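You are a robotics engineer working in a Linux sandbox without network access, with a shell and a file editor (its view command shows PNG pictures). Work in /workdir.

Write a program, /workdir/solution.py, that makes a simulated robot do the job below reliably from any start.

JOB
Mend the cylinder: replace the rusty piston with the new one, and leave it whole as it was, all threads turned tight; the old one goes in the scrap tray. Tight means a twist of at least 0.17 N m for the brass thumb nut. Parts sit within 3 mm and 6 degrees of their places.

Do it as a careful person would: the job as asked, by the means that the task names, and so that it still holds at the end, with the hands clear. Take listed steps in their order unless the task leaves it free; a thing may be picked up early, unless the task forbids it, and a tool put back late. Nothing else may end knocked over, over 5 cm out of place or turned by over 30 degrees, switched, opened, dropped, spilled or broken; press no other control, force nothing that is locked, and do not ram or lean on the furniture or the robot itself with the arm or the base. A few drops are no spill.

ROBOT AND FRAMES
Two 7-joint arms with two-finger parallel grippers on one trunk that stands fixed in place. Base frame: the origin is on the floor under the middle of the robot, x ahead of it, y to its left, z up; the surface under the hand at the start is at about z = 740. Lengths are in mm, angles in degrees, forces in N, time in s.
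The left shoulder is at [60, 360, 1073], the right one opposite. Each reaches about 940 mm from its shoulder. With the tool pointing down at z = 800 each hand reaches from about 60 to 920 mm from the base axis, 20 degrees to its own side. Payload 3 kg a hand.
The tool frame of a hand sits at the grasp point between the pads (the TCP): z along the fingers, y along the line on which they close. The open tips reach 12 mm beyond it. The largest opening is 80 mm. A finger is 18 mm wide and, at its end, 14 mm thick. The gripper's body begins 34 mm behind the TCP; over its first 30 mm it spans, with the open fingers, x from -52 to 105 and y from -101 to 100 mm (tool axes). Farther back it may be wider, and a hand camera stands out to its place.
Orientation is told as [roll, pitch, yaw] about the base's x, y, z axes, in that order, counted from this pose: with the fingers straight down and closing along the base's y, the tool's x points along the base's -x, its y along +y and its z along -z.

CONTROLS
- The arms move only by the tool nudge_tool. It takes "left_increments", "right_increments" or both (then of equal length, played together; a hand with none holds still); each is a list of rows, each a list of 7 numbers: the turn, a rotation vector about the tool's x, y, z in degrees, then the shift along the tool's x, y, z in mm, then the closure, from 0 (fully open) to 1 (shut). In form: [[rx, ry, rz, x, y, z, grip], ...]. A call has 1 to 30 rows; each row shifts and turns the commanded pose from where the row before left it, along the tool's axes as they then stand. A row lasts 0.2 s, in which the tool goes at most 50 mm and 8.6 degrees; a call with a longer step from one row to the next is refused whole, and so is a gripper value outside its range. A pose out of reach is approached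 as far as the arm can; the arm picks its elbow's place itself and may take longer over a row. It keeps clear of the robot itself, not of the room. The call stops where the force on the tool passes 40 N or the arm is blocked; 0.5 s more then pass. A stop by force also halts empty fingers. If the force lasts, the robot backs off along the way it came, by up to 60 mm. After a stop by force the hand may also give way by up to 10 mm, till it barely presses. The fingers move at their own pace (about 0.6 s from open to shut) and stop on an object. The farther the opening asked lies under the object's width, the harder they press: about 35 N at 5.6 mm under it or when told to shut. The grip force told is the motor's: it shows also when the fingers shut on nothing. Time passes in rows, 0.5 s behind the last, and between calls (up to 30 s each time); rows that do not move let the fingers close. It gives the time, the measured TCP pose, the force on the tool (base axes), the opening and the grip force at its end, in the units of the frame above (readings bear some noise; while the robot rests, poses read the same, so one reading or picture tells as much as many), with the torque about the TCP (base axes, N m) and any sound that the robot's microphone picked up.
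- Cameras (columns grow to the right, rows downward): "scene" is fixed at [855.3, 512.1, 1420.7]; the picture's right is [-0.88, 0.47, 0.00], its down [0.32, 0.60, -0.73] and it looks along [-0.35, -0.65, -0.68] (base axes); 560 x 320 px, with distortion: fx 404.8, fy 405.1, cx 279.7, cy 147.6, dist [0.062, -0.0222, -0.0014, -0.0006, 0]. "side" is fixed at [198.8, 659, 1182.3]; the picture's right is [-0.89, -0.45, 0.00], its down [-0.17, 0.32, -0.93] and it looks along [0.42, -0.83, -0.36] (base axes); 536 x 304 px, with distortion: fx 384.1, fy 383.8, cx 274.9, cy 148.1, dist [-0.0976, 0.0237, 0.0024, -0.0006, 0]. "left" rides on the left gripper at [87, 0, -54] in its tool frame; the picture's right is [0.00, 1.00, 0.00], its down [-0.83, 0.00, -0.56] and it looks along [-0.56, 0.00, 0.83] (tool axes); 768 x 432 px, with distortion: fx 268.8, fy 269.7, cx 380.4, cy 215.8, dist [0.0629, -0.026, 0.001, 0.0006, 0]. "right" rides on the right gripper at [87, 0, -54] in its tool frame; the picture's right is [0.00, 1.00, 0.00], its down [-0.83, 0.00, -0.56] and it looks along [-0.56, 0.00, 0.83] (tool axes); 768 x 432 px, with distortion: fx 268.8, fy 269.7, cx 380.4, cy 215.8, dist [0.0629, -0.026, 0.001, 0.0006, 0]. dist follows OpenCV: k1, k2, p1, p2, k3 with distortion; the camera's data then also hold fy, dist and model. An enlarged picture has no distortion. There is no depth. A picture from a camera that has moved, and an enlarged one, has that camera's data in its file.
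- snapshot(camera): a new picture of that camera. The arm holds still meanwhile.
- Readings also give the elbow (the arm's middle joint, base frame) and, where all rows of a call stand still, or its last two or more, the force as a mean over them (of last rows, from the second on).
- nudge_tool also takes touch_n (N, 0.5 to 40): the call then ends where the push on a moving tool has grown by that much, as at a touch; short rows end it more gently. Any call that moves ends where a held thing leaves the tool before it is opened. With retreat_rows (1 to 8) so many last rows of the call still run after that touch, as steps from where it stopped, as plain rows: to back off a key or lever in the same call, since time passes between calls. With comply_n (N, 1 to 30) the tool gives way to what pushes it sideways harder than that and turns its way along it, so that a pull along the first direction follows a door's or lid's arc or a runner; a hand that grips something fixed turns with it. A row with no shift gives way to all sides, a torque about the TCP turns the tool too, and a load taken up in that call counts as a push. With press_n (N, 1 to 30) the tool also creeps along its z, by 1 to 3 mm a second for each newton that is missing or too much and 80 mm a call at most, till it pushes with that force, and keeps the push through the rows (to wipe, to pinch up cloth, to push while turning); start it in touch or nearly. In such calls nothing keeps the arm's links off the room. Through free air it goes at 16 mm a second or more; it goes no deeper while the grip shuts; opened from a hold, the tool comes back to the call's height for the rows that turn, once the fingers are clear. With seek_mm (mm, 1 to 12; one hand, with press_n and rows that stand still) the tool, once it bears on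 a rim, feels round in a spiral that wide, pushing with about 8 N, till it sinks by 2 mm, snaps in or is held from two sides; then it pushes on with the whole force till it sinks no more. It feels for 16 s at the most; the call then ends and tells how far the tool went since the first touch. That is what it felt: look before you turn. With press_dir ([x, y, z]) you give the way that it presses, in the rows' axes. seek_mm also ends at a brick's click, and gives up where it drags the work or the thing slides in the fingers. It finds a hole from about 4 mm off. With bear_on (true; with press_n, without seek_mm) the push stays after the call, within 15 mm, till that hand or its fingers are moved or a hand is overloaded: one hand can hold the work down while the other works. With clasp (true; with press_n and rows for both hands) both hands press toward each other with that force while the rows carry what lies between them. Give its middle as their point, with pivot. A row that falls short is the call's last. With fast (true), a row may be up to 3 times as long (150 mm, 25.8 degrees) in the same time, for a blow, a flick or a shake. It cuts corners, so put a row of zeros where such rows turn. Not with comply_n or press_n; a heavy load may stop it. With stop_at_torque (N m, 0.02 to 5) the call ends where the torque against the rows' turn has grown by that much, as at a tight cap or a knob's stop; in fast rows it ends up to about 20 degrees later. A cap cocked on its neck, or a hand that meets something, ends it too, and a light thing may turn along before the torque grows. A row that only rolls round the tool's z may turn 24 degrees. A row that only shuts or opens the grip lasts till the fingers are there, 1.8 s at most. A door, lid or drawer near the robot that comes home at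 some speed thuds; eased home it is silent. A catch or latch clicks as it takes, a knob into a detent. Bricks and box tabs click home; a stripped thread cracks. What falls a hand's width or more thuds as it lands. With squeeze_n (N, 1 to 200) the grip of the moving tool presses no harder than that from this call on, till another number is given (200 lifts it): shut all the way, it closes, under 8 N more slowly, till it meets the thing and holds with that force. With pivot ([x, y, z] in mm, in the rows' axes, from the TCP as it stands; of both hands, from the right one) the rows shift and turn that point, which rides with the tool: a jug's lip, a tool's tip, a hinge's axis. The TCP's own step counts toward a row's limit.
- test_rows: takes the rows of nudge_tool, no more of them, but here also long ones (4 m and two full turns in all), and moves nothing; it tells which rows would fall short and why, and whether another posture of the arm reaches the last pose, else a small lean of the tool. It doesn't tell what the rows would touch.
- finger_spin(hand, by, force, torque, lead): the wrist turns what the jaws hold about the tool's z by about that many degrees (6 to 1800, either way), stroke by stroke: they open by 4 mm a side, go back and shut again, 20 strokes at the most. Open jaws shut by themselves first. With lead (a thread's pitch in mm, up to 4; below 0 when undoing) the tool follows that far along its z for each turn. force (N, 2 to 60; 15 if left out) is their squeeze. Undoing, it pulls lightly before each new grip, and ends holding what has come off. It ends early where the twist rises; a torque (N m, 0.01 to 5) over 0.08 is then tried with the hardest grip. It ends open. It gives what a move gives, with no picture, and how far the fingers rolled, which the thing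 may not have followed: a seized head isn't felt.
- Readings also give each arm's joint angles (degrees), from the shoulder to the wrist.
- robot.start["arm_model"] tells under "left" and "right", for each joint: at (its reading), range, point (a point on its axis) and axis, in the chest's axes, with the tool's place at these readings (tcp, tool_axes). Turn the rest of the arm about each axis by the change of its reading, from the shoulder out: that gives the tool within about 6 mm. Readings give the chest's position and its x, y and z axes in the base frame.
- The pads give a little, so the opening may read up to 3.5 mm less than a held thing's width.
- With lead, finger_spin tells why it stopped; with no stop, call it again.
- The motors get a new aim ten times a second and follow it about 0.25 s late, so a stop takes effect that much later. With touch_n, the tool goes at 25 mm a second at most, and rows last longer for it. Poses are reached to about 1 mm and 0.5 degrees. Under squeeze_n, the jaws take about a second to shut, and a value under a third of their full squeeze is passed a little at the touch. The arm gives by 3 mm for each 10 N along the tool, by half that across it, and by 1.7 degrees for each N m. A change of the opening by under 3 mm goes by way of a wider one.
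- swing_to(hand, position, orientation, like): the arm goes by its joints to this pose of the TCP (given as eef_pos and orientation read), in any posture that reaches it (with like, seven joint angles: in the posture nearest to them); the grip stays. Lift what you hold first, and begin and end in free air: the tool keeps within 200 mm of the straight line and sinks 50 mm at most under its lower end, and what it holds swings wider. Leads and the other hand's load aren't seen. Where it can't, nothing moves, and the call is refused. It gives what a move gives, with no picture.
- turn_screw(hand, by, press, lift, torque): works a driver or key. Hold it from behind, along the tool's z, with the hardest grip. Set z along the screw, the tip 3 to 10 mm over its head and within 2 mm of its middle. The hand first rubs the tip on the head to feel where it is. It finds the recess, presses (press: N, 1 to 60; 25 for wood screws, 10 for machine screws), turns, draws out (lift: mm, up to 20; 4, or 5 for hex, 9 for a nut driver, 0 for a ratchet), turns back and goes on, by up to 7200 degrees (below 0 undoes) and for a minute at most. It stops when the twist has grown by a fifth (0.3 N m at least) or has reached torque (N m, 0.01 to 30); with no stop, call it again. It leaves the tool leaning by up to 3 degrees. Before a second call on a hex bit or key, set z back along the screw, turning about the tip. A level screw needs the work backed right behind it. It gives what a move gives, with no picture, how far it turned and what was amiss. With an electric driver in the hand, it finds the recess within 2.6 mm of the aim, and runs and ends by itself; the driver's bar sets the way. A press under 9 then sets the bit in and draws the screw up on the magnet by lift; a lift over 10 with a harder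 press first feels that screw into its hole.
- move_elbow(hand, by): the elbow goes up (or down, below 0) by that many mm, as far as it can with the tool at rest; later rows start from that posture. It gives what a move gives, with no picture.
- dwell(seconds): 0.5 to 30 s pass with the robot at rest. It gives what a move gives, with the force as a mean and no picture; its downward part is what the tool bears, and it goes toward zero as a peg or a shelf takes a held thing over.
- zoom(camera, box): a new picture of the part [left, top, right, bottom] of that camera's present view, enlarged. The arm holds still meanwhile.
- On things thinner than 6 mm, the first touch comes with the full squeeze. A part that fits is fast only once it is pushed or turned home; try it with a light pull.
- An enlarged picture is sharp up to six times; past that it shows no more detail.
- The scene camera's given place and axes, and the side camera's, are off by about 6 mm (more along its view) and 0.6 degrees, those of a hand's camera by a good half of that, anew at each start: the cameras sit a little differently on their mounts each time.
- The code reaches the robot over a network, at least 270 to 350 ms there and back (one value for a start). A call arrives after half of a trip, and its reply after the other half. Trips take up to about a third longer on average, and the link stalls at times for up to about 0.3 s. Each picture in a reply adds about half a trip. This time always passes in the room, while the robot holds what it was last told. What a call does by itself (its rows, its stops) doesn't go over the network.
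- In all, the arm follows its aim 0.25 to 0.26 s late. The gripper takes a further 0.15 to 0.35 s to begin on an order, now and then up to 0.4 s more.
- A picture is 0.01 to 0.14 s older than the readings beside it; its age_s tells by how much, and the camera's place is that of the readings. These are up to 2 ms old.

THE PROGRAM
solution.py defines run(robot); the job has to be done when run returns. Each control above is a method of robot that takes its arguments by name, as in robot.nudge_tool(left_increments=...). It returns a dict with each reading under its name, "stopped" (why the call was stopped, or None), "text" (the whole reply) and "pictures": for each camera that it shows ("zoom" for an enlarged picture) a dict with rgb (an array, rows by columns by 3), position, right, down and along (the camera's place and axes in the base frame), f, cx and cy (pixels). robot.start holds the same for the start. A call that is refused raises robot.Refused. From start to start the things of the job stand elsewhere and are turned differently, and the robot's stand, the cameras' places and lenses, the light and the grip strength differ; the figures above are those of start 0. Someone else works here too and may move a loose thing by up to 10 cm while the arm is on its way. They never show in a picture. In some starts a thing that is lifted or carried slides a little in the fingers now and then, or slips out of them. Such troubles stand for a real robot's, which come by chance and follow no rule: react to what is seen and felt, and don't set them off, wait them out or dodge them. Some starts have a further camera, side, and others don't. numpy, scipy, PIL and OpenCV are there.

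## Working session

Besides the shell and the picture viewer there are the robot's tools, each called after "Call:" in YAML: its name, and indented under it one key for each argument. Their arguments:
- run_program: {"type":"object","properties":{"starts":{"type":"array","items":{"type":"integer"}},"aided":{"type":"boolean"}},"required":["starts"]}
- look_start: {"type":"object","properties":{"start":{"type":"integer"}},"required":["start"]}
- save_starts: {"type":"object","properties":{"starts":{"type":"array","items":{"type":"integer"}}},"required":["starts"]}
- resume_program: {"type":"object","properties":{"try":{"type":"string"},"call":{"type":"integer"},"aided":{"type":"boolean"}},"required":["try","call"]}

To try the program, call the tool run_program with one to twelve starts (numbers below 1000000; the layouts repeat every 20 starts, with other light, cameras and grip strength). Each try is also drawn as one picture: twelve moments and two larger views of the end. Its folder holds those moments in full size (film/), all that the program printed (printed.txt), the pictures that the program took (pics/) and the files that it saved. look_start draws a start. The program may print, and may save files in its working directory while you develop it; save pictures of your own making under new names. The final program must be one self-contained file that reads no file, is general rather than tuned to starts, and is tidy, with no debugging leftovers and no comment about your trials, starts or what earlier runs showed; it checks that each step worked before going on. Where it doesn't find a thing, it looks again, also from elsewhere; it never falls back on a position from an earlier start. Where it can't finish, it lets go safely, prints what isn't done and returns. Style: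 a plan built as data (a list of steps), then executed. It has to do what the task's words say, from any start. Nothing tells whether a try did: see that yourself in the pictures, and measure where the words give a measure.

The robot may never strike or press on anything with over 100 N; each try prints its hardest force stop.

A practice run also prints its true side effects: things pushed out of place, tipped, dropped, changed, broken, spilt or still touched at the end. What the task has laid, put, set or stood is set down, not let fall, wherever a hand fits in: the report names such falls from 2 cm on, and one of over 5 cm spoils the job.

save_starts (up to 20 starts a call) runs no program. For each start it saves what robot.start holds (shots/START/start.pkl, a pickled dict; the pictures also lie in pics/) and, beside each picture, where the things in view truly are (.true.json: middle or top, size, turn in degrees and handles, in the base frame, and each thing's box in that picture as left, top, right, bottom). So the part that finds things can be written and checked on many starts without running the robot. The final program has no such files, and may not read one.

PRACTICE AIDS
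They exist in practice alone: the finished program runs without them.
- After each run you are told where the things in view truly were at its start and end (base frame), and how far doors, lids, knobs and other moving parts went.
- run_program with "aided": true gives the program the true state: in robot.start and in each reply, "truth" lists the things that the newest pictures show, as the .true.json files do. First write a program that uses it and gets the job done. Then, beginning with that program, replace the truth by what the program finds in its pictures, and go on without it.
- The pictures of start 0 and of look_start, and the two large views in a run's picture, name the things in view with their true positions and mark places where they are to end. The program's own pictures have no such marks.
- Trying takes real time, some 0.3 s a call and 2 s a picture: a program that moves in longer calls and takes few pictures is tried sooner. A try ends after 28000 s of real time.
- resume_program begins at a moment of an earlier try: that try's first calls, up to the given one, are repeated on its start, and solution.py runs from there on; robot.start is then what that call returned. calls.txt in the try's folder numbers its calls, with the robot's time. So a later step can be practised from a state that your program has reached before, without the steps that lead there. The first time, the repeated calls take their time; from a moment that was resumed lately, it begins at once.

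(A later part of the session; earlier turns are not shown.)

```bash
cd /workdir && wc -l src/*.py && cat src/p1.py
```

```text
  233 src/p1.py
  351 src/p2.py
  249 src/p3.py
  377 src/p4.py
  577 src/p5.py
 1787 total
"""Mend the demonstration cylinder: swap its rusty piston for the new one.

The hand cameras are calibrated on the thumb nuts, every part is looked at
just before it is gripped or fitted, and every step checks its own result.
Lengths are in mm, angles in degrees; a pose is a 4 x 4 matrix in the base frame.
"""
from dataclasses import dataclass, replace
from itertools import permutations, product

import cv2
import numpy as np
from scipy.ndimage import map_coordinates
from scipy.optimize import least_squares
from scipy.spatial import KDTree
from scipy.spatial.transform import Rotation


class Setback(Exception):
    """A step did not work out and may be tried again."""


# ---------------------------------------------------------------- geometry

def frame(shift=(0, 0, 0), turn=(0, 0, 0)):
    """The pose with this position and this rotation vector."""
    pose = np.eye(4)
    pose[:3, :3] = cv2.Rodrigues(np.radians(np.array(turn, float)))[0]
    pose[:3, 3] = shift
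    return pose


def upright(position, yaw=0.0):
    return frame(position, (0, 0, yaw))


def raised(pose, by):
    return frame((0, 0, by)) @ pose


def inverse(pose):
    return np.linalg.inv(pose)


def apply(pose, points):
    return np.asarray(points, float) @ pose[:3, :3].T + pose[:3, 3]


def along_axes(pose, vector):
    """The parts of a vector along the x, y and z of a pose, or of many at once."""
    return np.einsum("...i,...ij->j...", vector, pose[..., :3, :3])


def unit(vectors):
    return vectors / np.linalg.norm(vectors, axis=-1, keepdims=True)


def turn_of(pose):
    return np.degrees(Rotation.from_matrix(pose[:3, :3]).as_rotvec())


def yaw_of(pose):
    return np.degrees(np.arctan2(pose[..., 1, 0] - pose[..., 0, 1], pose[..., 0, 0] + pose[..., 1, 1]))


def heading_of(pose):
    """The bearing of the x axis; unlike the yaw it also makes sense upside down."""
    return np.degrees(np.arctan2(pose[1, 0], pose[0, 0]))


def tilt_of(pose):
    return np.degrees(np.arccos(np.clip(pose[..., 2, 2], -1, 1)))


def flipped(pose, about):
    """The pose turned over, about a line along its x that lies this far up its z."""
    return pose @ frame((0, 0, 2 * about), (180, 0, 0))


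def apart(one, other):
    return np.linalg.norm(one[:3, 3] - other[:3, 3])


def turned(one, other):
    return np.linalg.norm(turn_of(inverse(one) @ other))


def nearest_angle(angle, to, period=360.0):
    return angle + period * np.round((to - angle) / period)


FINGERS_DOWN = np.diag([-1.0, 1.0, -1.0, 1.0])
TURNS = np.array([frame(turn=(0, 0, yaw)) for yaw in range(0, 360, 15)])


def tool_pose(position, yaw, lean=0.0):
    """The tool pointing down; a positive lean swings the fingers away from the camera."""
    return upright(position, yaw) @ frame(turn=(0, -lean, 0)) @ FINGERS_DOWN


def tool_yaw(tool):
    return yaw_of(tool @ FINGERS_DOWN)


def lean_of(tool):
    return 180 - tilt_of(tool)


def withdrawn(tool, by):
    return tool @ frame((0, 0, -by))


COMPASS = np.array([[np.cos(a), np.sin(a)] for a in np.radians(np.arange(0, 360, 5))])


def lathe(*profile, every=1):
    """Points on a round body with these (radius, height) circles."""
    ring = COMPASS[::every]
    return np.concatenate([np.c_[r * ring, np.full(len(ring), z)] for r, z in profile])


def slab(half_x, half_y, heights, corner=0.0):
    """Points on a box with rounded upright edges."""
    ring = np.sign(COMPASS + 1e-9) * [half_x - corner, half_y - corner] + corner * COMPASS
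    return np.concatenate([np.c_[ring, np.full(len(ring), z)] for z in heights])


def lattice(low, high, spacing=9.0):
    """Points all through the box between two corners."""
    return np.array(list(product(*(np.linspace(a, b, int(np.ceil((b - a) / spacing)) + 1) for a, b in zip(low, high)))))


def sheet(half_x, half_y, height):
    return lattice((-half_x, -half_y, height), (half_x, half_y, height))


# ---------------------------------------------------------------- the things of the job

@dataclass(frozen=True)
class Hold:
    """A place on a thing for the pads."""
    centre: tuple
    width: float
    opening: float      # of the jaws on their way to it
    short: float = 0.0  # the TCP stops this far short of the centre
    roll: float = 0.0   # about the thing's x; at 0 the jaws close along its y

    def grip(self, yaw, lean):
        """The thing's pose in the frame of a tool that holds it here."""
        return inverse(withdrawn(frame(self.centre, (self.roll, 0, 0)) @ tool_pose((0, 0, 0), yaw, lean), self.short))


@dataclass(frozen=True, eq=False)
class Kind:
    """A sort of thing; its origin is the middle of its foot."""
    colour: str
    hull: np.ndarray        # its coloured patch stays inside the outline of these points
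    core: np.ndarray        # and covers the outline of these
    skin: np.ndarray        # points all over it, for a hand to miss
    holds: tuple = ()       # the first is the one for fitting it
    leans: tuple = (0,)     # at which it may be gripped for that
    play: float = 8.0       # how far it can slide in the fingers and still be held
    is_round: bool = True

    @property
    def middle(self):
        return (self.hull.min(0) + self.hull.max(0)) / 2


TABLE_LEVEL = 740.0
MAT_LEVEL = TABLE_LEVEL + 12.0
LEAFLET_GAP, LEAFLET_SLOPE, LEAFLET_TOP = 20.0, np.radians(26), 1005.0  # it leans back from behind the mat
TRAY_HALF, TRAY_FLOOR = np.array([80.0, 60.0]), 4.0
BASE_PLATE = (80.0, 60.0, 14.5)     # half x, half y and height of the edges of the bare metal faces
COVER_PLATE = (58.0, 25.0, 20.0)
BASE_TOP = 16.0
STUD_OFFSET = 44.0                  # from the bore's axis, along the cylinder's x
PISTON_SEAT, COVER_SEAT, NUT_SEAT = 34.0, 76.0, 96.0
BARREL_TOP, STUD_TOP, ROD_TOP = 82.0, 107.0, 128.0
THREAD_LENGTH, THREAD_PITCH = 6.08, 1.0

CYLINDER_SKIN = np.concatenate([sheet(*BASE_PLATE[:2], BASE_TOP), sheet(58, 25, PISTON_SEAT), sheet(8, 45, PISTON_SEAT),
                                lathe((25.0, BARREL_TOP), (12.0, BARREL_TOP), every=4),
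                                *(lathe((3.0, STUD_TOP), every=18) + (side * STUD_OFFSET, 0, 0) for side in (-1, 1))])

NUT_RIM = ((11.8, 15.0), (12.4, 14.2))
NUT = Kind("brass", lathe(*NUT_RIM, (12.4, 4.0), (7.5, 0.0)), lathe(*NUT_RIM),
           lathe((7.5, 0.0), (12.4, 3.5), (12.4, 15.0), (4.0, 15.0), every=6),
           (Hold((0, 0, 9.25), 24.4, 33.0, 5.75), *(Hold((0, 0, z), 24.4, 33.0, 7.5) for z in (12.0, 7.0)),
            *(Hold((0, 0, 7.5), 14.6, 26.0, 8.0, roll) for roll in (90, -90))))

BUSH_RIM = ((11.0, 26.0), (11.6, 25.2))
COVER = Kind("brass", lathe(*BUSH_RIM, (11.6, 20.0)), lathe(*BUSH_RIM),
             np.r_[sheet(*COVER_PLATE), sheet(*COVER_PLATE[:2], 6.0), lathe((19.5, 0.0), (11.6, 26.0), every=6)],
             (*(Hold((x, 0, 13.0), 49.6, 68.0, 8.0) for x in (0, 27, -27)),
              *(Hold((x, 0, 13.0), 13.6, 32.0, 5.0, roll) for x in (34, -34) for roll in (90, -90))), is_round=False)

PISTON_HEAD = ((18.8, 0.0), (19.5, 0.8), (19.5, 16.2), (18.8, 17.0))
PISTON_ROD = tuple((6.0, z) for z in range(24, 95, 10))
PISTON_BODY = (lathe((19.5, 0.0), (19.5, 17.0), (12.0, 17.0), *PISTON_ROD, every=6),
               (Hold((0, 0, 72.0), 11.4, 34.0), Hold((0, 0, 39.0), 11.4, 30.0, 2.5),
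                *(Hold((0, 0, 8.5), 38.6, 58.0, short) for short in (1.0, 6.0)),
                *(Hold((0, 0, 8.5), 16.6, 32.0, 21.0, roll) for roll in (90, -90))),
               (0, 12, 24, -12), 30.0)
NEW_PISTON = Kind("blue", lathe(*PISTON_HEAD), lathe(*PISTON_HEAD), *PISTON_BODY)
RUSTY_PISTON = Kind("rust", lathe(*PISTON_HEAD, (6.0, 80.0)), lathe(*PISTON_HEAD, (6.0, 80.0)), *PISTON_BODY)

TRAY = Kind("red", np.r_[slab(*TRAY_HALF - 3, (0,), 10), slab(*TRAY_HALF, (30,), 10)], lathe((5.0, 15.0)),
            np.r_[sheet(*TRAY_HALF, TRAY_FLOOR), [p for p in sheet(*TRAY_HALF, 30) if (abs(p[:2]) == TRAY_HALF).any()]],
            is_round=False)


@dataclass(eq=False)
class Thing:
    name: str
    kind: Kind
    seat: np.ndarray = None     # its place in the cylinder's frame
    entry: float = 0.0          # how far over that place it first meets the cylinder
    fitted: bool = False        # whether it is on the cylinder
    proud: float = 0.0          # how far over its place it then sits
    pose: np.ndarray = None     # where it was last seen while loose
    sure: bool = False          # whether that pose was measured from close by


@dataclass(eq=False)
class Load:
    """One way to have a thing in the fingers."""
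    thing: Thing
    hold: Hold
    grip: np.ndarray            # the thing's pose in the tool's frame
    exact: bool = False         # whether that is known well enough to fit the thing
    seen: np.ndarray = None     # the same pose as the camera last made it out
```

```bash
cd /workdir && cat src/p2.py
```

```text
# ---------------------------------------------------------------- pictures

MAT_COLOUR = np.array([0.67, 1.0, 0.97])


@dataclass
class Patch:
    """A connected area of one colour, in undistorted picture coordinates at unit distance."""
    edge: np.ndarray
    middle: np.ndarray
    area: float


def middle_and_area(outline):
    """Of an outline given in thousandths."""
    moments = cv2.moments(outline)
    area = max(moments["m00"], 1e-9)
    return np.array([moments["m10"], moments["m01"]]) / area / 1000, area / 1e6


def white_balance(picture, otherwise):
    """The gains that give the mat its own colour in this camera."""
    pixels = picture["rgb"].reshape(-1, 3).astype(float)
    r, g, b = pixels.T
    on_mat = (g - r > 0.1 * (g + r + 10)) & (abs(b - g) < 0.15 * (b + g + 10)) & (g > 30)
    if on_mat.mean() < 0.05:
        return otherwise
    seen = np.median(pixels[on_mat], axis=0)
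    return MAT_COLOUR * seen[1] / seen


def camera_pose(picture):
    pose = frame(picture["position"])
    axes = np.array([picture["right"], picture["down"], picture["along"]]).T
    pose[:3, :3] = Rotation.from_matrix(axes).as_matrix()
    return pose


class Lens:
    def __init__(self, picture):
        self.focal = np.array([picture["f"], picture.get("fy", picture["f"])], float)
        self.centre = np.array([picture["cx"], picture["cy"]], float)
        self.bend = np.array(picture.get("dist", np.zeros(5)), float)
        self.size = np.array(picture["rgb"].shape[1::-1])

    def pixels(self, points):
        """Where points, given in the camera's frame, show; far outside if they do not."""
        x, y = (points[..., i] / np.maximum(points[..., 2], 1e-3) for i in (0, 1))
        k1, k2, p1, p2, k3 = self.bend
        shrink = np.minimum(1.0, 2.0 / np.maximum(np.hypot(x, y), 1e-9))
        x, y = x * shrink, y * shrink
        rr = x * x + y * y
        radial = 1 + rr * (k1 + rr * (k2 + rr * k3))
        bent = np.stack([x * radial + 2 * p1 * x * y + p2 * (rr + 2 * x * x),
                         y * radial + 2 * p2 * x * y + p1 * (rr + 2 * y * y)], axis=-1)
        return bent / shrink[..., None] * self.focal + self.centre

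    def rays(self, pixels):
        bent = (np.asarray(pixels, float) - self.centre) / self.focal
        return cv2.undistortPoints(bent.reshape(-1, 1, 2), np.eye(3), self.bend).reshape(-1, 2)


class View:
    """A picture, reduced to two colour contrasts, with the pose of its camera."""

    def __init__(self, picture, gains, correction=np.eye(4)):
        self.lens = Lens(picture)
        self.given = camera_pose(picture)
        self.pose = self.given @ correction
        r, g, b = cv2.split(cv2.GaussianBlur((picture["rgb"] * gains).astype(np.float32), (0, 0), 0.7))
        self.warm = (r - g) / (r + g + 10)
        self.yellow = (g - b) / (g + b + 10)
        self.light = g

    def mask(self, colour, but=()):
        """Where a colour shows, outside the outlines of the point sets `but`."""
        warm, yellow = self.warm, self.yellow
        mask = {
            "mat": lambda: (warm < -0.11) & (abs(yellow) < 0.1),
            "metal": lambda: (abs(warm + 0.01) < 0.07) & (abs(yellow) < 0.1),
            "wood": lambda: (warm > 0.03) & (yellow > 0.09),
            "brass": lambda: (yellow > np.where((self.light > 200) & (warm < 0.04), 0.17, 0.31)) & (abs(warm - 0.05) < 0.17),
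            "blue": lambda: (yellow < -0.13) & (warm < -0.08),
            "red": lambda: warm > 0.33,
            "rust": lambda: (warm > 0.11) & (warm < 0.36) & (yellow > 0.04) & (yellow < 0.3) & (yellow < 1.4 * warm),
        }[colour]().astype(np.uint8)
        for points in but:
            pixels = self.lens.pixels(apply(inverse(self.pose), points))
            cv2.fillConvexPoly(mask, cv2.convexHull(np.clip(pixels, -1e4, 1e4).round().astype(np.int32)), 0)
        return mask

    def sample(self, image, points, outside=np.nan):
        """The values of an image of this view at points in the room."""
        pixels = self.lens.pixels(apply(inverse(self.pose), points))
        return map_coordinates(image.astype(np.float32), [pixels[..., 1], pixels[..., 0]], order=1, cval=outside)

    def at_height(self, ray, height):
        direction = self.pose[:3, :3] @ [*ray, 1.0]
        return self.pose[:3, 3] + direction * (height - self.pose[2, 3]) / min(direction[2], -1e-3)

    def flattened(self, points):
        """Points in the room as undistorted picture coordinates."""
        local = apply(inverse(self.pose), points)
        return local[:, :2] / np.maximum(local[:, 2:], 1e-3)

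    def patches(self, colour, near, but=()):
        """The patches of a colour; gaps and specks of 2 mm at the point `near` are smoothed away."""
        scale = self.lens.focal[0] / max(apply(inverse(self.pose), near)[2], 60.0)
        brush = cv2.getStructuringElement(cv2.MORPH_ELLIPSE, (2 * int(1.2 * scale + 0.5) + 1,) * 2)
        mask = cv2.morphologyEx(cv2.morphologyEx(self.mask(colour, but), cv2.MORPH_CLOSE, brush), cv2.MORPH_OPEN, brush)
        found = []
        for contour in cv2.findContours(mask, cv2.RETR_EXTERNAL, cv2.CHAIN_APPROX_NONE)[0]:
            if len(contour) < 12:
                continue
            hull = cv2.convexHull(contour)
            points = contour[::max(1, len(contour) // 150), 0].astype(float)
            inside = np.all((points > 1) & (points < self.lens.size - 2), axis=1)
            outer = np.array([cv2.pointPolygonTest(hull, tuple(p), True) < 1 + 0.4 * scale for p in points])
            if (inside & outer).sum() < 8:
                continue
            points = points[inside & outer]
            outward = points - hull[:, 0].mean(0)
            points += 0.5 * outward / np.maximum(np.linalg.norm(outward, axis=1, keepdims=True), 1)
            outline = self.lens.rays(hull[:, 0]).astype(np.float32) * 1000
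            found.append(Patch(self.lens.rays(points), *middle_and_area(outline)))
        return found

    def silhouette(self, points):
        """The outline of points in the room, in thousandths of undistorted picture coordinates."""
        return cv2.convexHull(self.flattened(points).astype(np.float32) * 1000)

    def match(self, patch, kind, pose):
        """How many mm a patch lies from where a thing would show, and what share of its area it has."""
        middle, area = middle_and_area(self.silhouette(apply(pose, kind.hull)))
        depth = apply(inverse(self.pose) @ pose, kind.middle)[2]
        return np.linalg.norm(patch.middle - middle) * abs(depth), patch.area / area

    def patch_of(self, kind, pose, within, but=()):
        """The patch that shows a thing expected at this pose, or None."""
        matches = [(*self.match(patch, kind, pose), patch)
                   for patch in self.patches(kind.colour, apply(pose, kind.middle), but)]
        matches = [(distance, patch) for distance, share, patch in matches if distance < within and 0.4 < share < 2.2]
        return min(matches, key=lambda match: match[0])[1] if matches else None

    def sightings(self, kind, but):
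        """Poses of all that could be this kind of thing standing on the mat, with their patches."""
        found = [(upright(self.at_height(patch.middle, MAT_LEVEL + kind.middle[2]) - kind.middle), patch)
                 for patch in self.patches(kind.colour, self.at_height((0, 0), MAT_LEVEL), but)]
        return [(pose, patch) for pose, patch in found if 0.45 < self.match(patch, kind, pose)[1] < 2.0]


def outline_miss(camera, edge, kind, pose):
    """By what angle, in radians, each ray of a patch's edge misses the outline of a thing."""
    def beyond(points):
        local = apply(inverse(camera) @ pose, points)
        flat = local[:, :2] / np.maximum(local[:, 2:], 1.0)
        corners = flat[cv2.convexHull(flat.astype(np.float32), returnPoints=False)[:, 0]]
        normals = (np.roll(corners, -1, axis=0) - corners) @ [[0, -1], [1, 0]]
        normals /= np.linalg.norm(normals, axis=1, keepdims=True) + 1e-12
        return (edge @ normals.T - (corners * normals).sum(1)).max(1)
    return np.maximum(beyond(kind.hull), 0) + np.minimum(beyond(kind.core), 0)


def solve(misses, patches, spread, tolerance):
    """The values near zero that fit most misses to this tolerance, and the typical miss that is left.

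    Errors along an edge hang together, so a patch counts as eight measurements.
    """
    def descend(start, scale):
        def residuals(values):
            miss = misses(values * spread)
            softened = np.sign(miss) * scale * np.sqrt(np.log1p((miss / scale) ** 2))
            return np.r_[softened * np.sqrt(8 * patches / len(miss)) / tolerance, values]
        return least_squares(residuals, start, ftol=1e-3, xtol=1e-4, max_nfev=25)

    zero = np.zeros(len(spread))
    best = min((descend(start, tolerance) for start in (zero, descend(zero, 30 * tolerance).x)), key=lambda fit: fit.cost)
    return best.x * spread, np.percentile(abs(misses(best.x * spread)), 70)


def fit_outline(kind, seen, guess, spread, tolerance=0.3, axes=None):
    """Fit a pose to (view, patch) pairs; gives it and the typical miss in mm.

    `spread` says how far it may stray from the guess: three shifts and three turns
    in the frame `axes`, else in the thing's own about its middle; 0 holds one fast.
    """
    spread = np.array(spread, float)
    axes = guess @ frame(kind.middle) if axes is None else axes
    within = inverse(axes) @ guess
    ranges = [apart(view.pose, guess @ frame(kind.middle)) for view, _ in seen]

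    def pose_at(values):
        change = np.zeros(6)
        change[spread > 0] = values
        return axes @ frame(change[:3], change[3:]) @ within

    def misses(values):
        return np.concatenate([distance * outline_miss(view.pose, patch.edge, kind, pose_at(values))
                               for (view, patch), distance in zip(seen, ranges)])

    values, miss = solve(misses, len(seen), spread[spread > 0], tolerance)
    return pose_at(values), miss


def enclosing(kind, view, patch, guess):
    """The upright pose nearest to a guess whose outline takes in a patch, which may be partly hidden; None if it cannot."""
    pose, _ = fit_outline(kind, [(view, patch)], guess, (50, 50, 0, 0, 0, 90), 1.0)
    spill = apart(view.pose, pose) * np.percentile(outline_miss(view.pose, patch.edge, kind, pose), 90)
    return pose if spill < 4 else None


def fit_cameras(seen, cylinder):
    """Fit the cameras' mounting errors and the cylinder's pose to (camera, view, patch, nut) sightings."""
    cameras = sorted({camera for camera, *_ in seen})

    def unpack(values):
        corrections = {camera: frame(v[:3], v[3:]) for camera, v in zip(cameras, values[3:].reshape(-1, 6))}
        return corrections, cylinder @ upright((*values[:2], 0), values[2])

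    def misses(values):
        corrections, pose = unpack(values)
        return np.concatenate([apart(view.given, cylinder @ nut.seat)
                               * outline_miss(view.given @ corrections[camera], patch.edge[::3], NUT, pose @ nut.seat)
                               for camera, view, patch, nut in seen])

    values, miss = solve(misses, len(seen), np.array([15, 15, 3] + [4, 4, 4, 0.4, 0.4, 0.4] * len(cameras)), 0.2)
    return (*unpack(values), miss)


def crossing(seen):
    """The point nearest to the rays through the middles of (view, patch) pairs."""
    matrix, vector = np.zeros((3, 3)), np.zeros(3)
    for view, patch in seen:
        ray = view.pose[:3, :3] @ [*patch.middle, 1.0]
        across = np.eye(3) - np.outer(ray, ray) / (ray @ ray)
        matrix, vector = matrix + across, vector + across @ view.pose[:3, 3]
    return np.linalg.solve(matrix, vector)


def search_plate(view, plate, xs, ys, yaws=range(0, 180, 4), but=()):
    """The likeliest pose of a bare metal rectangle on the mat, from a grid of poses; None if there is none."""
    half_x, half_y, top = plate
    cell = xs[1] - xs[0]
    points = np.stack(np.meshgrid(xs, ys, [MAT_LEVEL + top], indexing="ij"), axis=-1)[:, :, 0]
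    mat, metal = (view.sample(view.mask(colour, but), points, 0.0) for colour in ("mat", "metal"))
    count = int((np.hypot(half_x, half_y) + 12) / cell)
    u, v = np.meshgrid(*[np.arange(-count, count + 1) * cell] * 2, indexing="ij")
    best = (None, 0.5)
    for yaw in yaws:
        c, s = np.cos(np.radians(yaw)), np.sin(np.radians(yaw))
        out = np.maximum(abs(c * u + s * v) - half_x, abs(c * v - s * u) - half_y)
        inner, outer = ((ring / ring.sum()).astype(np.float32) for ring in ((out < 0) & (out > -10), (out > 0) & (out < 10)))
        score = (cv2.filter2D(metal - mat, -1, inner, borderType=cv2.BORDER_CONSTANT)
                 + cv2.filter2D(mat - metal, -1, outer, borderType=cv2.BORDER_CONSTANT)) / 2
        i, j = np.unravel_index(score.argmax(), score.shape)
        if score[i, j] > best[1]:
            best = (upright((xs[i], ys[j], MAT_LEVEL), yaw), score[i, j])
    return best[0]


def fit_plate(view, plate, guess, screen=None):
    """Fit an upright pose to the edges where a metal rectangle meets the mat; None if too few show.

    Edges behind or right beside the outline of the points `screen` do not count.
    """
    *half, top = plate
    spots, normals = [], []
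    for axis in (0, 1):
        along = np.arange(5 - half[1 - axis], half[1 - axis] - 4, 2.0)
        for sign in (-1, 1):
            spots += [np.roll([sign * half[axis], a], axis) for a in along]
            normals += [np.roll([sign, 0], axis)] * len(along)
    spots, normals = np.array(spots), np.array(normals, float)
    if screen is not None:
        outline = view.silhouette(screen)
        rays = view.flattened(apply(guess, np.c_[spots, np.full(len(spots), top)]))
        shown = [cv2.pointPolygonTest(outline, tuple(1000 * ray), True) < -35 for ray in rays]
        spots, normals = spots[shown], normals[shown]
    slopes = np.c_[normals, np.radians(spots[:, 0] * normals[:, 1] - spots[:, 1] * normals[:, 0]), np.ones(len(spots))]
    pose = guess
    for span in (9.0, 5.0, 3.5):
        lines = spots[:, None] + normals[:, None] * np.linspace(-span, span, 41)[:, None]
        warm = view.sample(view.warm, apply(pose, np.dstack([lines, np.full(lines.shape[:2], top)])))
        inner, outer = warm[:, :5].mean(1), warm[:, -5:].mean(1)
        clear = np.isfinite(warm).all(1) & (abs(inner + 0.01) < 0.065) & (outer < -0.12)
        if clear.sum() < 20:
            return None
        share = (warm[clear] - outer[clear, None]) / (inner - outer)[clear, None]
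        edge = span * (2 * np.clip((share - 0.3) / 0.4, 0, 1).mean(1) - 1)
        fit = least_squares(lambda v: np.r_[slopes[clear] @ v - edge, 3 * (v[3] - 0.3)], np.zeros(4),
                            loss="cauchy", f_scale=span / 12)
        pose = pose @ upright((*fit.x[:2], 0), fit.x[2])
    agreeing = abs(normals[clear][abs(fit.fun[:-1]) < 0.6]).sum(0)
    return pose if agreeing.min() >= 10 and agreeing.sum() >= 0.3 * len(spots) else None


def lying(middle, kind, yaw, tilt):
    """The pose of a thing whose middle is at a point and whose axis tilts toward a bearing."""
    return upright(middle, yaw) @ frame(turn=(0, tilt, 0)) @ frame(-kind.middle)


def with_level_y(pose, kind):
    """The same pose of a round thing, turned about its axis until its y axis is level."""
    return lying(apply(pose, kind.middle), kind, np.degrees(np.arctan2(pose[1, 2], pose[0, 2])), tilt_of(pose))


def measure(kind, seen):
    """The pose of a thing that shows in several close views, however it lies; None if it is something else."""
    middle, whole = crossing(seen), replace(kind, core=kind.hull)
    pose, miss = fit_outline(whole, seen, lying(middle, kind, 0, 0), (20, 20, 20, 0, 0, 0))
    if miss > 0.5:
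        pose, miss = min((fit_outline(whole, seen, lying(middle, kind, yaw, tilt), (20, 20, 20, 60, 60, 0))
                          for yaw in range(0, 360, 60) for tilt in (30, 80)), key=lambda fit: fit[1])
    if miss > 1.5:
        return None
    views = [view for view, _ in seen]
    if kind is NEW_PISTON:
        pose = max(pose, flipped(pose, kind.middle[2]), key=lambda pose: rod_shows(views, pose))
    if kind is NUT:
        pose = max(pose, flipped(pose, kind.holds[0].centre[2]), key=lambda pose: bore_shows(views, pose))
    return pose @ frame(turn=(0, 0, cover_turn(views, pose))) if kind is COVER else with_level_y(pose, kind)


def rod_shows(views, pose):
    """How well the views bear out a piston's rod at this pose."""
    rod = apply(pose, [(0, 0, z) for z in range(30, 90, 4)])
    return (rod[:, 2].min() > TABLE_LEVEL) + np.mean([view.sample(view.mask("metal"), rod, 0.0) for view in views])


def bore_shows(views, pose):
    """How much darker than the face round it a nut's bore is at this pose, at the end that each view has."""
    def contrast(view):
        end = NUT_RIM[0][1] * (apply(inverse(pose), view.pose[:3, 3])[2] > 0)
        bore, face = (view.sample(view.light, apply(pose, lathe((radius, end))), 0.0).mean() for radius in (2.2, 5.2))
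        return (face - bore) / (face + bore + 1)
    return sum(map(contrast, views))


def cover_turn(views, pose):
    """By what angle about its bush the cover's long edges are turned from this pose."""
    half_x, half_y, top = COVER_PLATE
    edges = [(x, side * half_y, top) for side in (-1, 1) for x in np.arange(4 - half_x, half_x, 4)]
    outward = np.sign(edges) * (0, 1.5, 0)

    def contrast(turn):
        inner, outer = (apply(pose @ frame(turn=(0, 0, turn)), edges + side * outward) for side in (-1, 1))
        return sum(np.minimum(abs(view.sample(image, inner, 0.0) - view.sample(image, outer, 0.0)), most).mean() / most
                   for view in views for image, most in ((view.warm, 0.12), (view.light, 25.0)))
    return max(np.arange(0, 180, 1.0), key=contrast)
```

```bash
cd /workdir && cat src/p3.py
```

```text
# ---------------------------------------------------------------- an arm

FINGER_LENGTH, BODY_BEHIND = 12.0, 34.0     # from the TCP
HAND_RADIUS = 146.0                         # swept by the gripper's body as it rolls
WRIST_BEHIND, WRIST_ASIDE = 207.0, 88.0     # from the TCP
UPPER_ARM, FOREARM, FOREARM_KINK = 327.0, 393.0, np.radians(12.1)
WRIST_NEAR, WRIST_REACH = 275.0, 700.0      # from the shoulder
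LEAST_BEND = 10.0                           # a straighter wrist flips over
ROLL_MIDDLE, ROLL_STROKE = -45.0, 288.0     # of the last joint
OVER_THINGS = 1010.0


def hand_boxes(opening, closing_to=None):
    """Wrist, body, camera and fingers as boxes in the tool's frame, by their lowest and highest corners."""
    inner = (closing_to or opening) / 2
    boxes = [[(-65, -65, -260), (65, 65, -150)], [(-52, -101, -150), (52, 101, -44)],
             [(-33, -94, -44), (33, 94, -BODY_BEHIND)], [(52, -32, -120), (98, 32, -48)]]
    for half, thick, back, front in ((9.5, 15, -12, FINGER_LENGTH), (14, 32, -BODY_BEHIND, -12)):
        boxes += [[(-half, inner, back), (half, opening / 2 + thick, front)],
                  [(-half, -opening / 2 - thick, back), (half, -inner, front)]]
    return np.array(boxes)


def hand_points(opening, closing_to=None, spacing=9.0):
    return np.concatenate([lattice(*box, spacing) for box in hand_boxes(opening, closing_to)])


def corners_of(boxes):
    return np.array([list(product(*box.T)) for box in boxes])


def gap_to(boxes, points):
    """The smallest gap between boxes and points."""
    middles, halves = boxes.mean(1).T[..., None], np.ptp(boxes, axis=1).T[..., None] / 2
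    return (abs(np.ascontiguousarray(points.T)[:, None] - middles) - halves).max(0).min()


class Arm:
    """One arm with its gripper and hand camera."""

    def __init__(self, robot, name):
        self.robot, self.name = robot, name
        self.side = 1 if name == "right" else -1
        start = robot.start
        self.shoulder = np.add(start["chest position"], start["arm_model"][name]["point"][1])
        self.rest = tool_pose((350, -480 * self.side, 1100), 0)
        self.easy_joints = start[f"{name}_joint angles"]
        self.read(start)
        self.closure = 1 - min(self.opening, 80.0) / 80
        picture = start["pictures"][name]
        self.lens, self.gains = Lens(picture), white_balance(picture, np.ones(3))
        self.mounts = [inverse(self.pose) @ camera_pose(picture)]
        self.correction = np.eye(4)     # of the camera's given pose
        self.load = None
        self.stuck = False              # whether its posture has held up a move

    def read(self, reply):
        def reading(key):
            return reply[f"{self.name}_{key}"]
        self.pose = frame(reading("eef_pos"))
        self.pose[:3, :3] = Rotation.from_euler("xyz", reading("orientation"), degrees=True).as_matrix()
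        self.pose = self.pose @ FINGERS_DOWN
        self.force = np.array(reply.get(f"{self.name}_mean force", reading("ft_force")))
        self.twist = -self.pose[:3, 2] @ reading("wrist_torque")    # against a clockwise roll
        self.opening = reading("opening")
        self.roll = reading("joint angles")[6]

    @property
    def mount(self):
        """The camera's given pose in the tool's frame, averaged over all looks."""
        return np.mean(self.mounts, axis=0)

    def look(self, points=None, margin=10.0):
        """A view through the hand camera, enlarged round these points if any are given."""
        if points is None:
            picture = self.robot.snapshot(camera=self.name)["pictures"][self.name]
            self.gains = white_balance(picture, self.gains)
        else:
            local = apply(inverse(self.pose @ self.mount @ self.correction), points)
            pixels = self.lens.pixels(local)
            border = margin * self.lens.focal[0] / max(local[:, 2].min(), 50.0)
            low = np.clip(pixels.min(0) - border, 0, self.lens.size - 40)
            high = np.clip(pixels.max(0) + border, low + 38, self.lens.size - 1)
            picture = self.robot.zoom(camera=self.name, box=[int(v) for v in (*low, *high)])["pictures"]["zoom"]
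        view = View(picture, self.gains, self.correction)
        self.mounts.append(inverse(self.pose) @ view.given)
        self.pose[:3, 3] = apply(view.given, inverse(self.mount)[:3, 3])
        return view

    # ---- reach

    def bearing(self, point):
        offset = point - self.shoulder
        return np.degrees(np.arctan2(offset[..., 1], offset[..., 0]))

    def forearm(self, tool):
        """The forearm's direction with the elbow up, and by how many degrees the wrist or elbow is then cramped."""
        z = tool[..., :3, 2]
        hub = tool[..., :3, 3] - WRIST_BEHIND * z - self.shoulder
        aside = unit(np.cross(z, np.cross(unit(hub * (1, 1, 0)) - (0, 0, 0.6), z)))
        wrist = hub - WRIST_ASIDE * aside
        span = np.linalg.norm(wrist, axis=-1, keepdims=True)
        fold = np.arccos(np.clip((FOREARM ** 2 + span ** 2 - UPPER_ARM ** 2) / (2 * FOREARM * span), -1, 1))
        pitch = np.arcsin(wrist[..., 2:] / span) - fold - FOREARM_KINK
        forearm = np.cos(pitch) * unit(wrist * (1, 1, 0)) + np.sin(pitch) * (0, 0, 1)
        bend = np.degrees(np.arcsin(np.clip((forearm * aside).sum(-1), -1, 1)))
        return forearm, np.maximum(LEAST_BEND - bend, (WRIST_NEAR - span[..., 0]) / 5)

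    def middle_yaw(self, tool):
        """The yaw at which the last joint is in the middle of its range, for a tool at this place and lean."""
        x, y, _ = along_axes(tool, np.cross(self.forearm(tool)[0], tool[..., :3, 2]))
        yaw = tool_yaw(tool) + np.degrees(np.arctan2(x, y))
        return nearest_angle(yaw, self.bearing(tool[..., :3, 3])) - self.side * ROLL_MIDDLE

    def yaw(self):
        """The tool's yaw, counted on through whole turns as the last joint has it."""
        return nearest_angle(tool_yaw(self.pose), self.middle_yaw(self.pose) - self.side * (self.roll - ROLL_MIDDLE))

    def roll_room(self, way):
        """How far the tool can still roll clockwise (way 1) or the other way (-1)."""
        return ROLL_STROKE / 2 + way * (self.yaw() - self.middle_yaw(self.pose))

    def overreach(self, tool):
        """By how many mm a pose lies beyond comfortable reach."""
        x, y, z = along_axes(tool, self.shoulder - tool[..., :3, 3])
        return np.hypot(z + WRIST_BEHIND, np.hypot(x, y) - WRIST_ASIDE) - WRIST_REACH

    def strain(self, tool, wound=0.0):
        """How ill a pose suits the arm, which is best wound this far back from the middle of its clockwise roll."""
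        roll = nearest_angle(tool_yaw(tool) - self.middle_yaw(tool), 0)
        overreach, cramp = self.overreach(tool), self.forearm(tool)[1]
        return np.where((overreach > 0) | (cramp > 0) | (abs(roll) > max(130, wound + 6)), np.inf,
                        abs(roll - wound) / 120 + np.maximum(0, overreach + 50) / 40 + np.maximum(0, cramp + 12) / 8)

    def within_reach(self, tool):
        """A high, upright pose, shifted to or from the shoulder as far as the arm needs."""
        while self.overreach(tool) > 0 or self.forearm(tool)[1] > 0:
            tool = frame(unit((self.shoulder - tool[:3, 3]) * (1, 1, 0)) * 5 * np.sign(self.overreach(tool))) @ tool
        return tool

    # ---- moving

    def row(self, turn=(0, 0, 0), shift=(0, 0, 0)):
        return [*map(float, turn), *map(float, shift), float(self.closure)]

    def jaw_rows(self, opening):
        self.closure = 1 - opening / 80
        return [self.row()]

    def roll_rows(self, angle, step=24.0):
        count = int(np.ceil(abs(angle) / step))
        return [self.row(turn=(0, 0, angle / count)) for _ in range(count)]

    def path(self, targets, step):
        """Poses a row apart on straight moves through the targets; a wide turn goes the way that the last joint allows."""
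        poses, first = [self.pose], self.yaw()
        for target in targets:
            here = poses[-1]
            last = nearest_angle(tool_yaw(target), first)
            if abs(last - first) > 10:
                last = nearest_angle(last, self.middle_yaw(target))
            lean = frame(turn=(0, 0, -first)) @ here
            change = turn_of(inverse(lean) @ frame(turn=(0, 0, -last)) @ target)
            angle = abs(last - first) + np.linalg.norm(change)
            count = max(1, int(np.ceil(max(apart(here, target) / step, angle / 8))))
            for share in np.arange(1, count + 1) / count:
                pose = frame(turn=(0, 0, first + share * (last - first))) @ lean @ frame(turn=share * change)
                pose[:3, 3] = here[:3, 3] + share * (target[:3, 3] - here[:3, 3])
                poses.append(pose)
            first = last
        return poses

    def rows_through(self, targets, step):
        poses = self.path(targets, step)
        steps = [inverse(a) @ b for a, b in zip(poses, poses[1:])]
        return [self.row(turn_of(s), s[:3, 3]) for s in steps]

    def play(self, rows, **options):
        """Run rows; gives the reason if they were stopped. Notices a lost load."""
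        stopped = None
        for first in range(0, len(rows), 30):
            reply = self.robot.nudge_tool(**{f"{self.name}_increments": rows[first:first + 30]}, **options)
            self.read(reply)
            stopped = reply["stopped"]
            if self.load:
                self.load.thing.pose = self.pose @ self.load.grip
                if self.opening < self.load.hold.width - 4 or "left the tool" in (stopped or ""):
                    self.lose_load()
            if stopped:
                break
        return stopped

    def lose_load(self):
        lost, self.load = self.load.thing, None
        lost.sure = False
        raise Setback(f"the {lost.name} slipped out of the fingers")

    def set_jaws(self, opening, **options):
        self.play(self.jaw_rows(opening), **options)

    def glide(self, targets, step=35.0):
        """Move through free air."""
        stopped = self.play(self.rows_through(targets, step))
        if stopped or apart(self.pose, targets[-1]) > 12 or turned(self.pose, targets[-1]) > 8:
            self.stuck = True
            raise Setback(f"the {self.name} arm did not get where it was going")

    def move(self, *targets, step=35.0):
        """Move through free air, with a pause at each corner so that it is not cut."""
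        self.glide(np.repeat(targets, 2, axis=0)[:-1], step)

    def creep(self, target, force=6.0, step=5.0):
        """Move slowly until something is touched; gives whether it was."""
        return bool(self.play(self.rows_through([target], step), touch_n=force))

    def approach(self, target):
        """Creep to a pose where nothing should be in the way, and take out most of the error that is left."""
        for _ in range(4):
            error = target[:3, 3] - self.pose[:3, 3]
            way = np.linalg.norm(error * (1, 1, 0.6))
            if way < 1.0 and turned(self.pose, target) < 1.0:
                break
            short = 14 * unit(error) if way > 15 else 0.3 * error * (way < 4)
            if self.creep(frame(-short) @ target):
                if apart(self.pose, target) > 3:
                    raise Setback(f"something is in the way of the {self.name} hand")
                break

    def feel_for_hole(self):
        """Press the load down lightly and circle with it until it sinks in."""
        self.play([self.row()] * 3, press_n=8.0, seek_mm=4.0, press_dir=(-self.pose[2, :3]).tolist())

    def rise(self, height):
        if self.pose[2, 3] < height - 3:
            self.move(raised(self.pose, height - self.pose[2, 3]), step=20.0)

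    def unknot(self):
        """Leave a bad posture: elbow up, hand up, and then by the joints to the rest pose."""
        self.stuck = False
        self.read(self.robot.move_elbow(hand=self.name, by=150))
        self.rise(OVER_THINGS)
        self.read(self.robot.swing_to(hand=self.name, position=self.rest[:3, 3].tolist(), orientation=[0, 0, 0],
                                      like=list(self.easy_joints)))

    def go_to_rest(self):
        if apart(self.pose, self.rest) > 20:
            self.move(raised(self.pose, max(0, OVER_THINGS - self.pose[2, 3])), self.rest)
```

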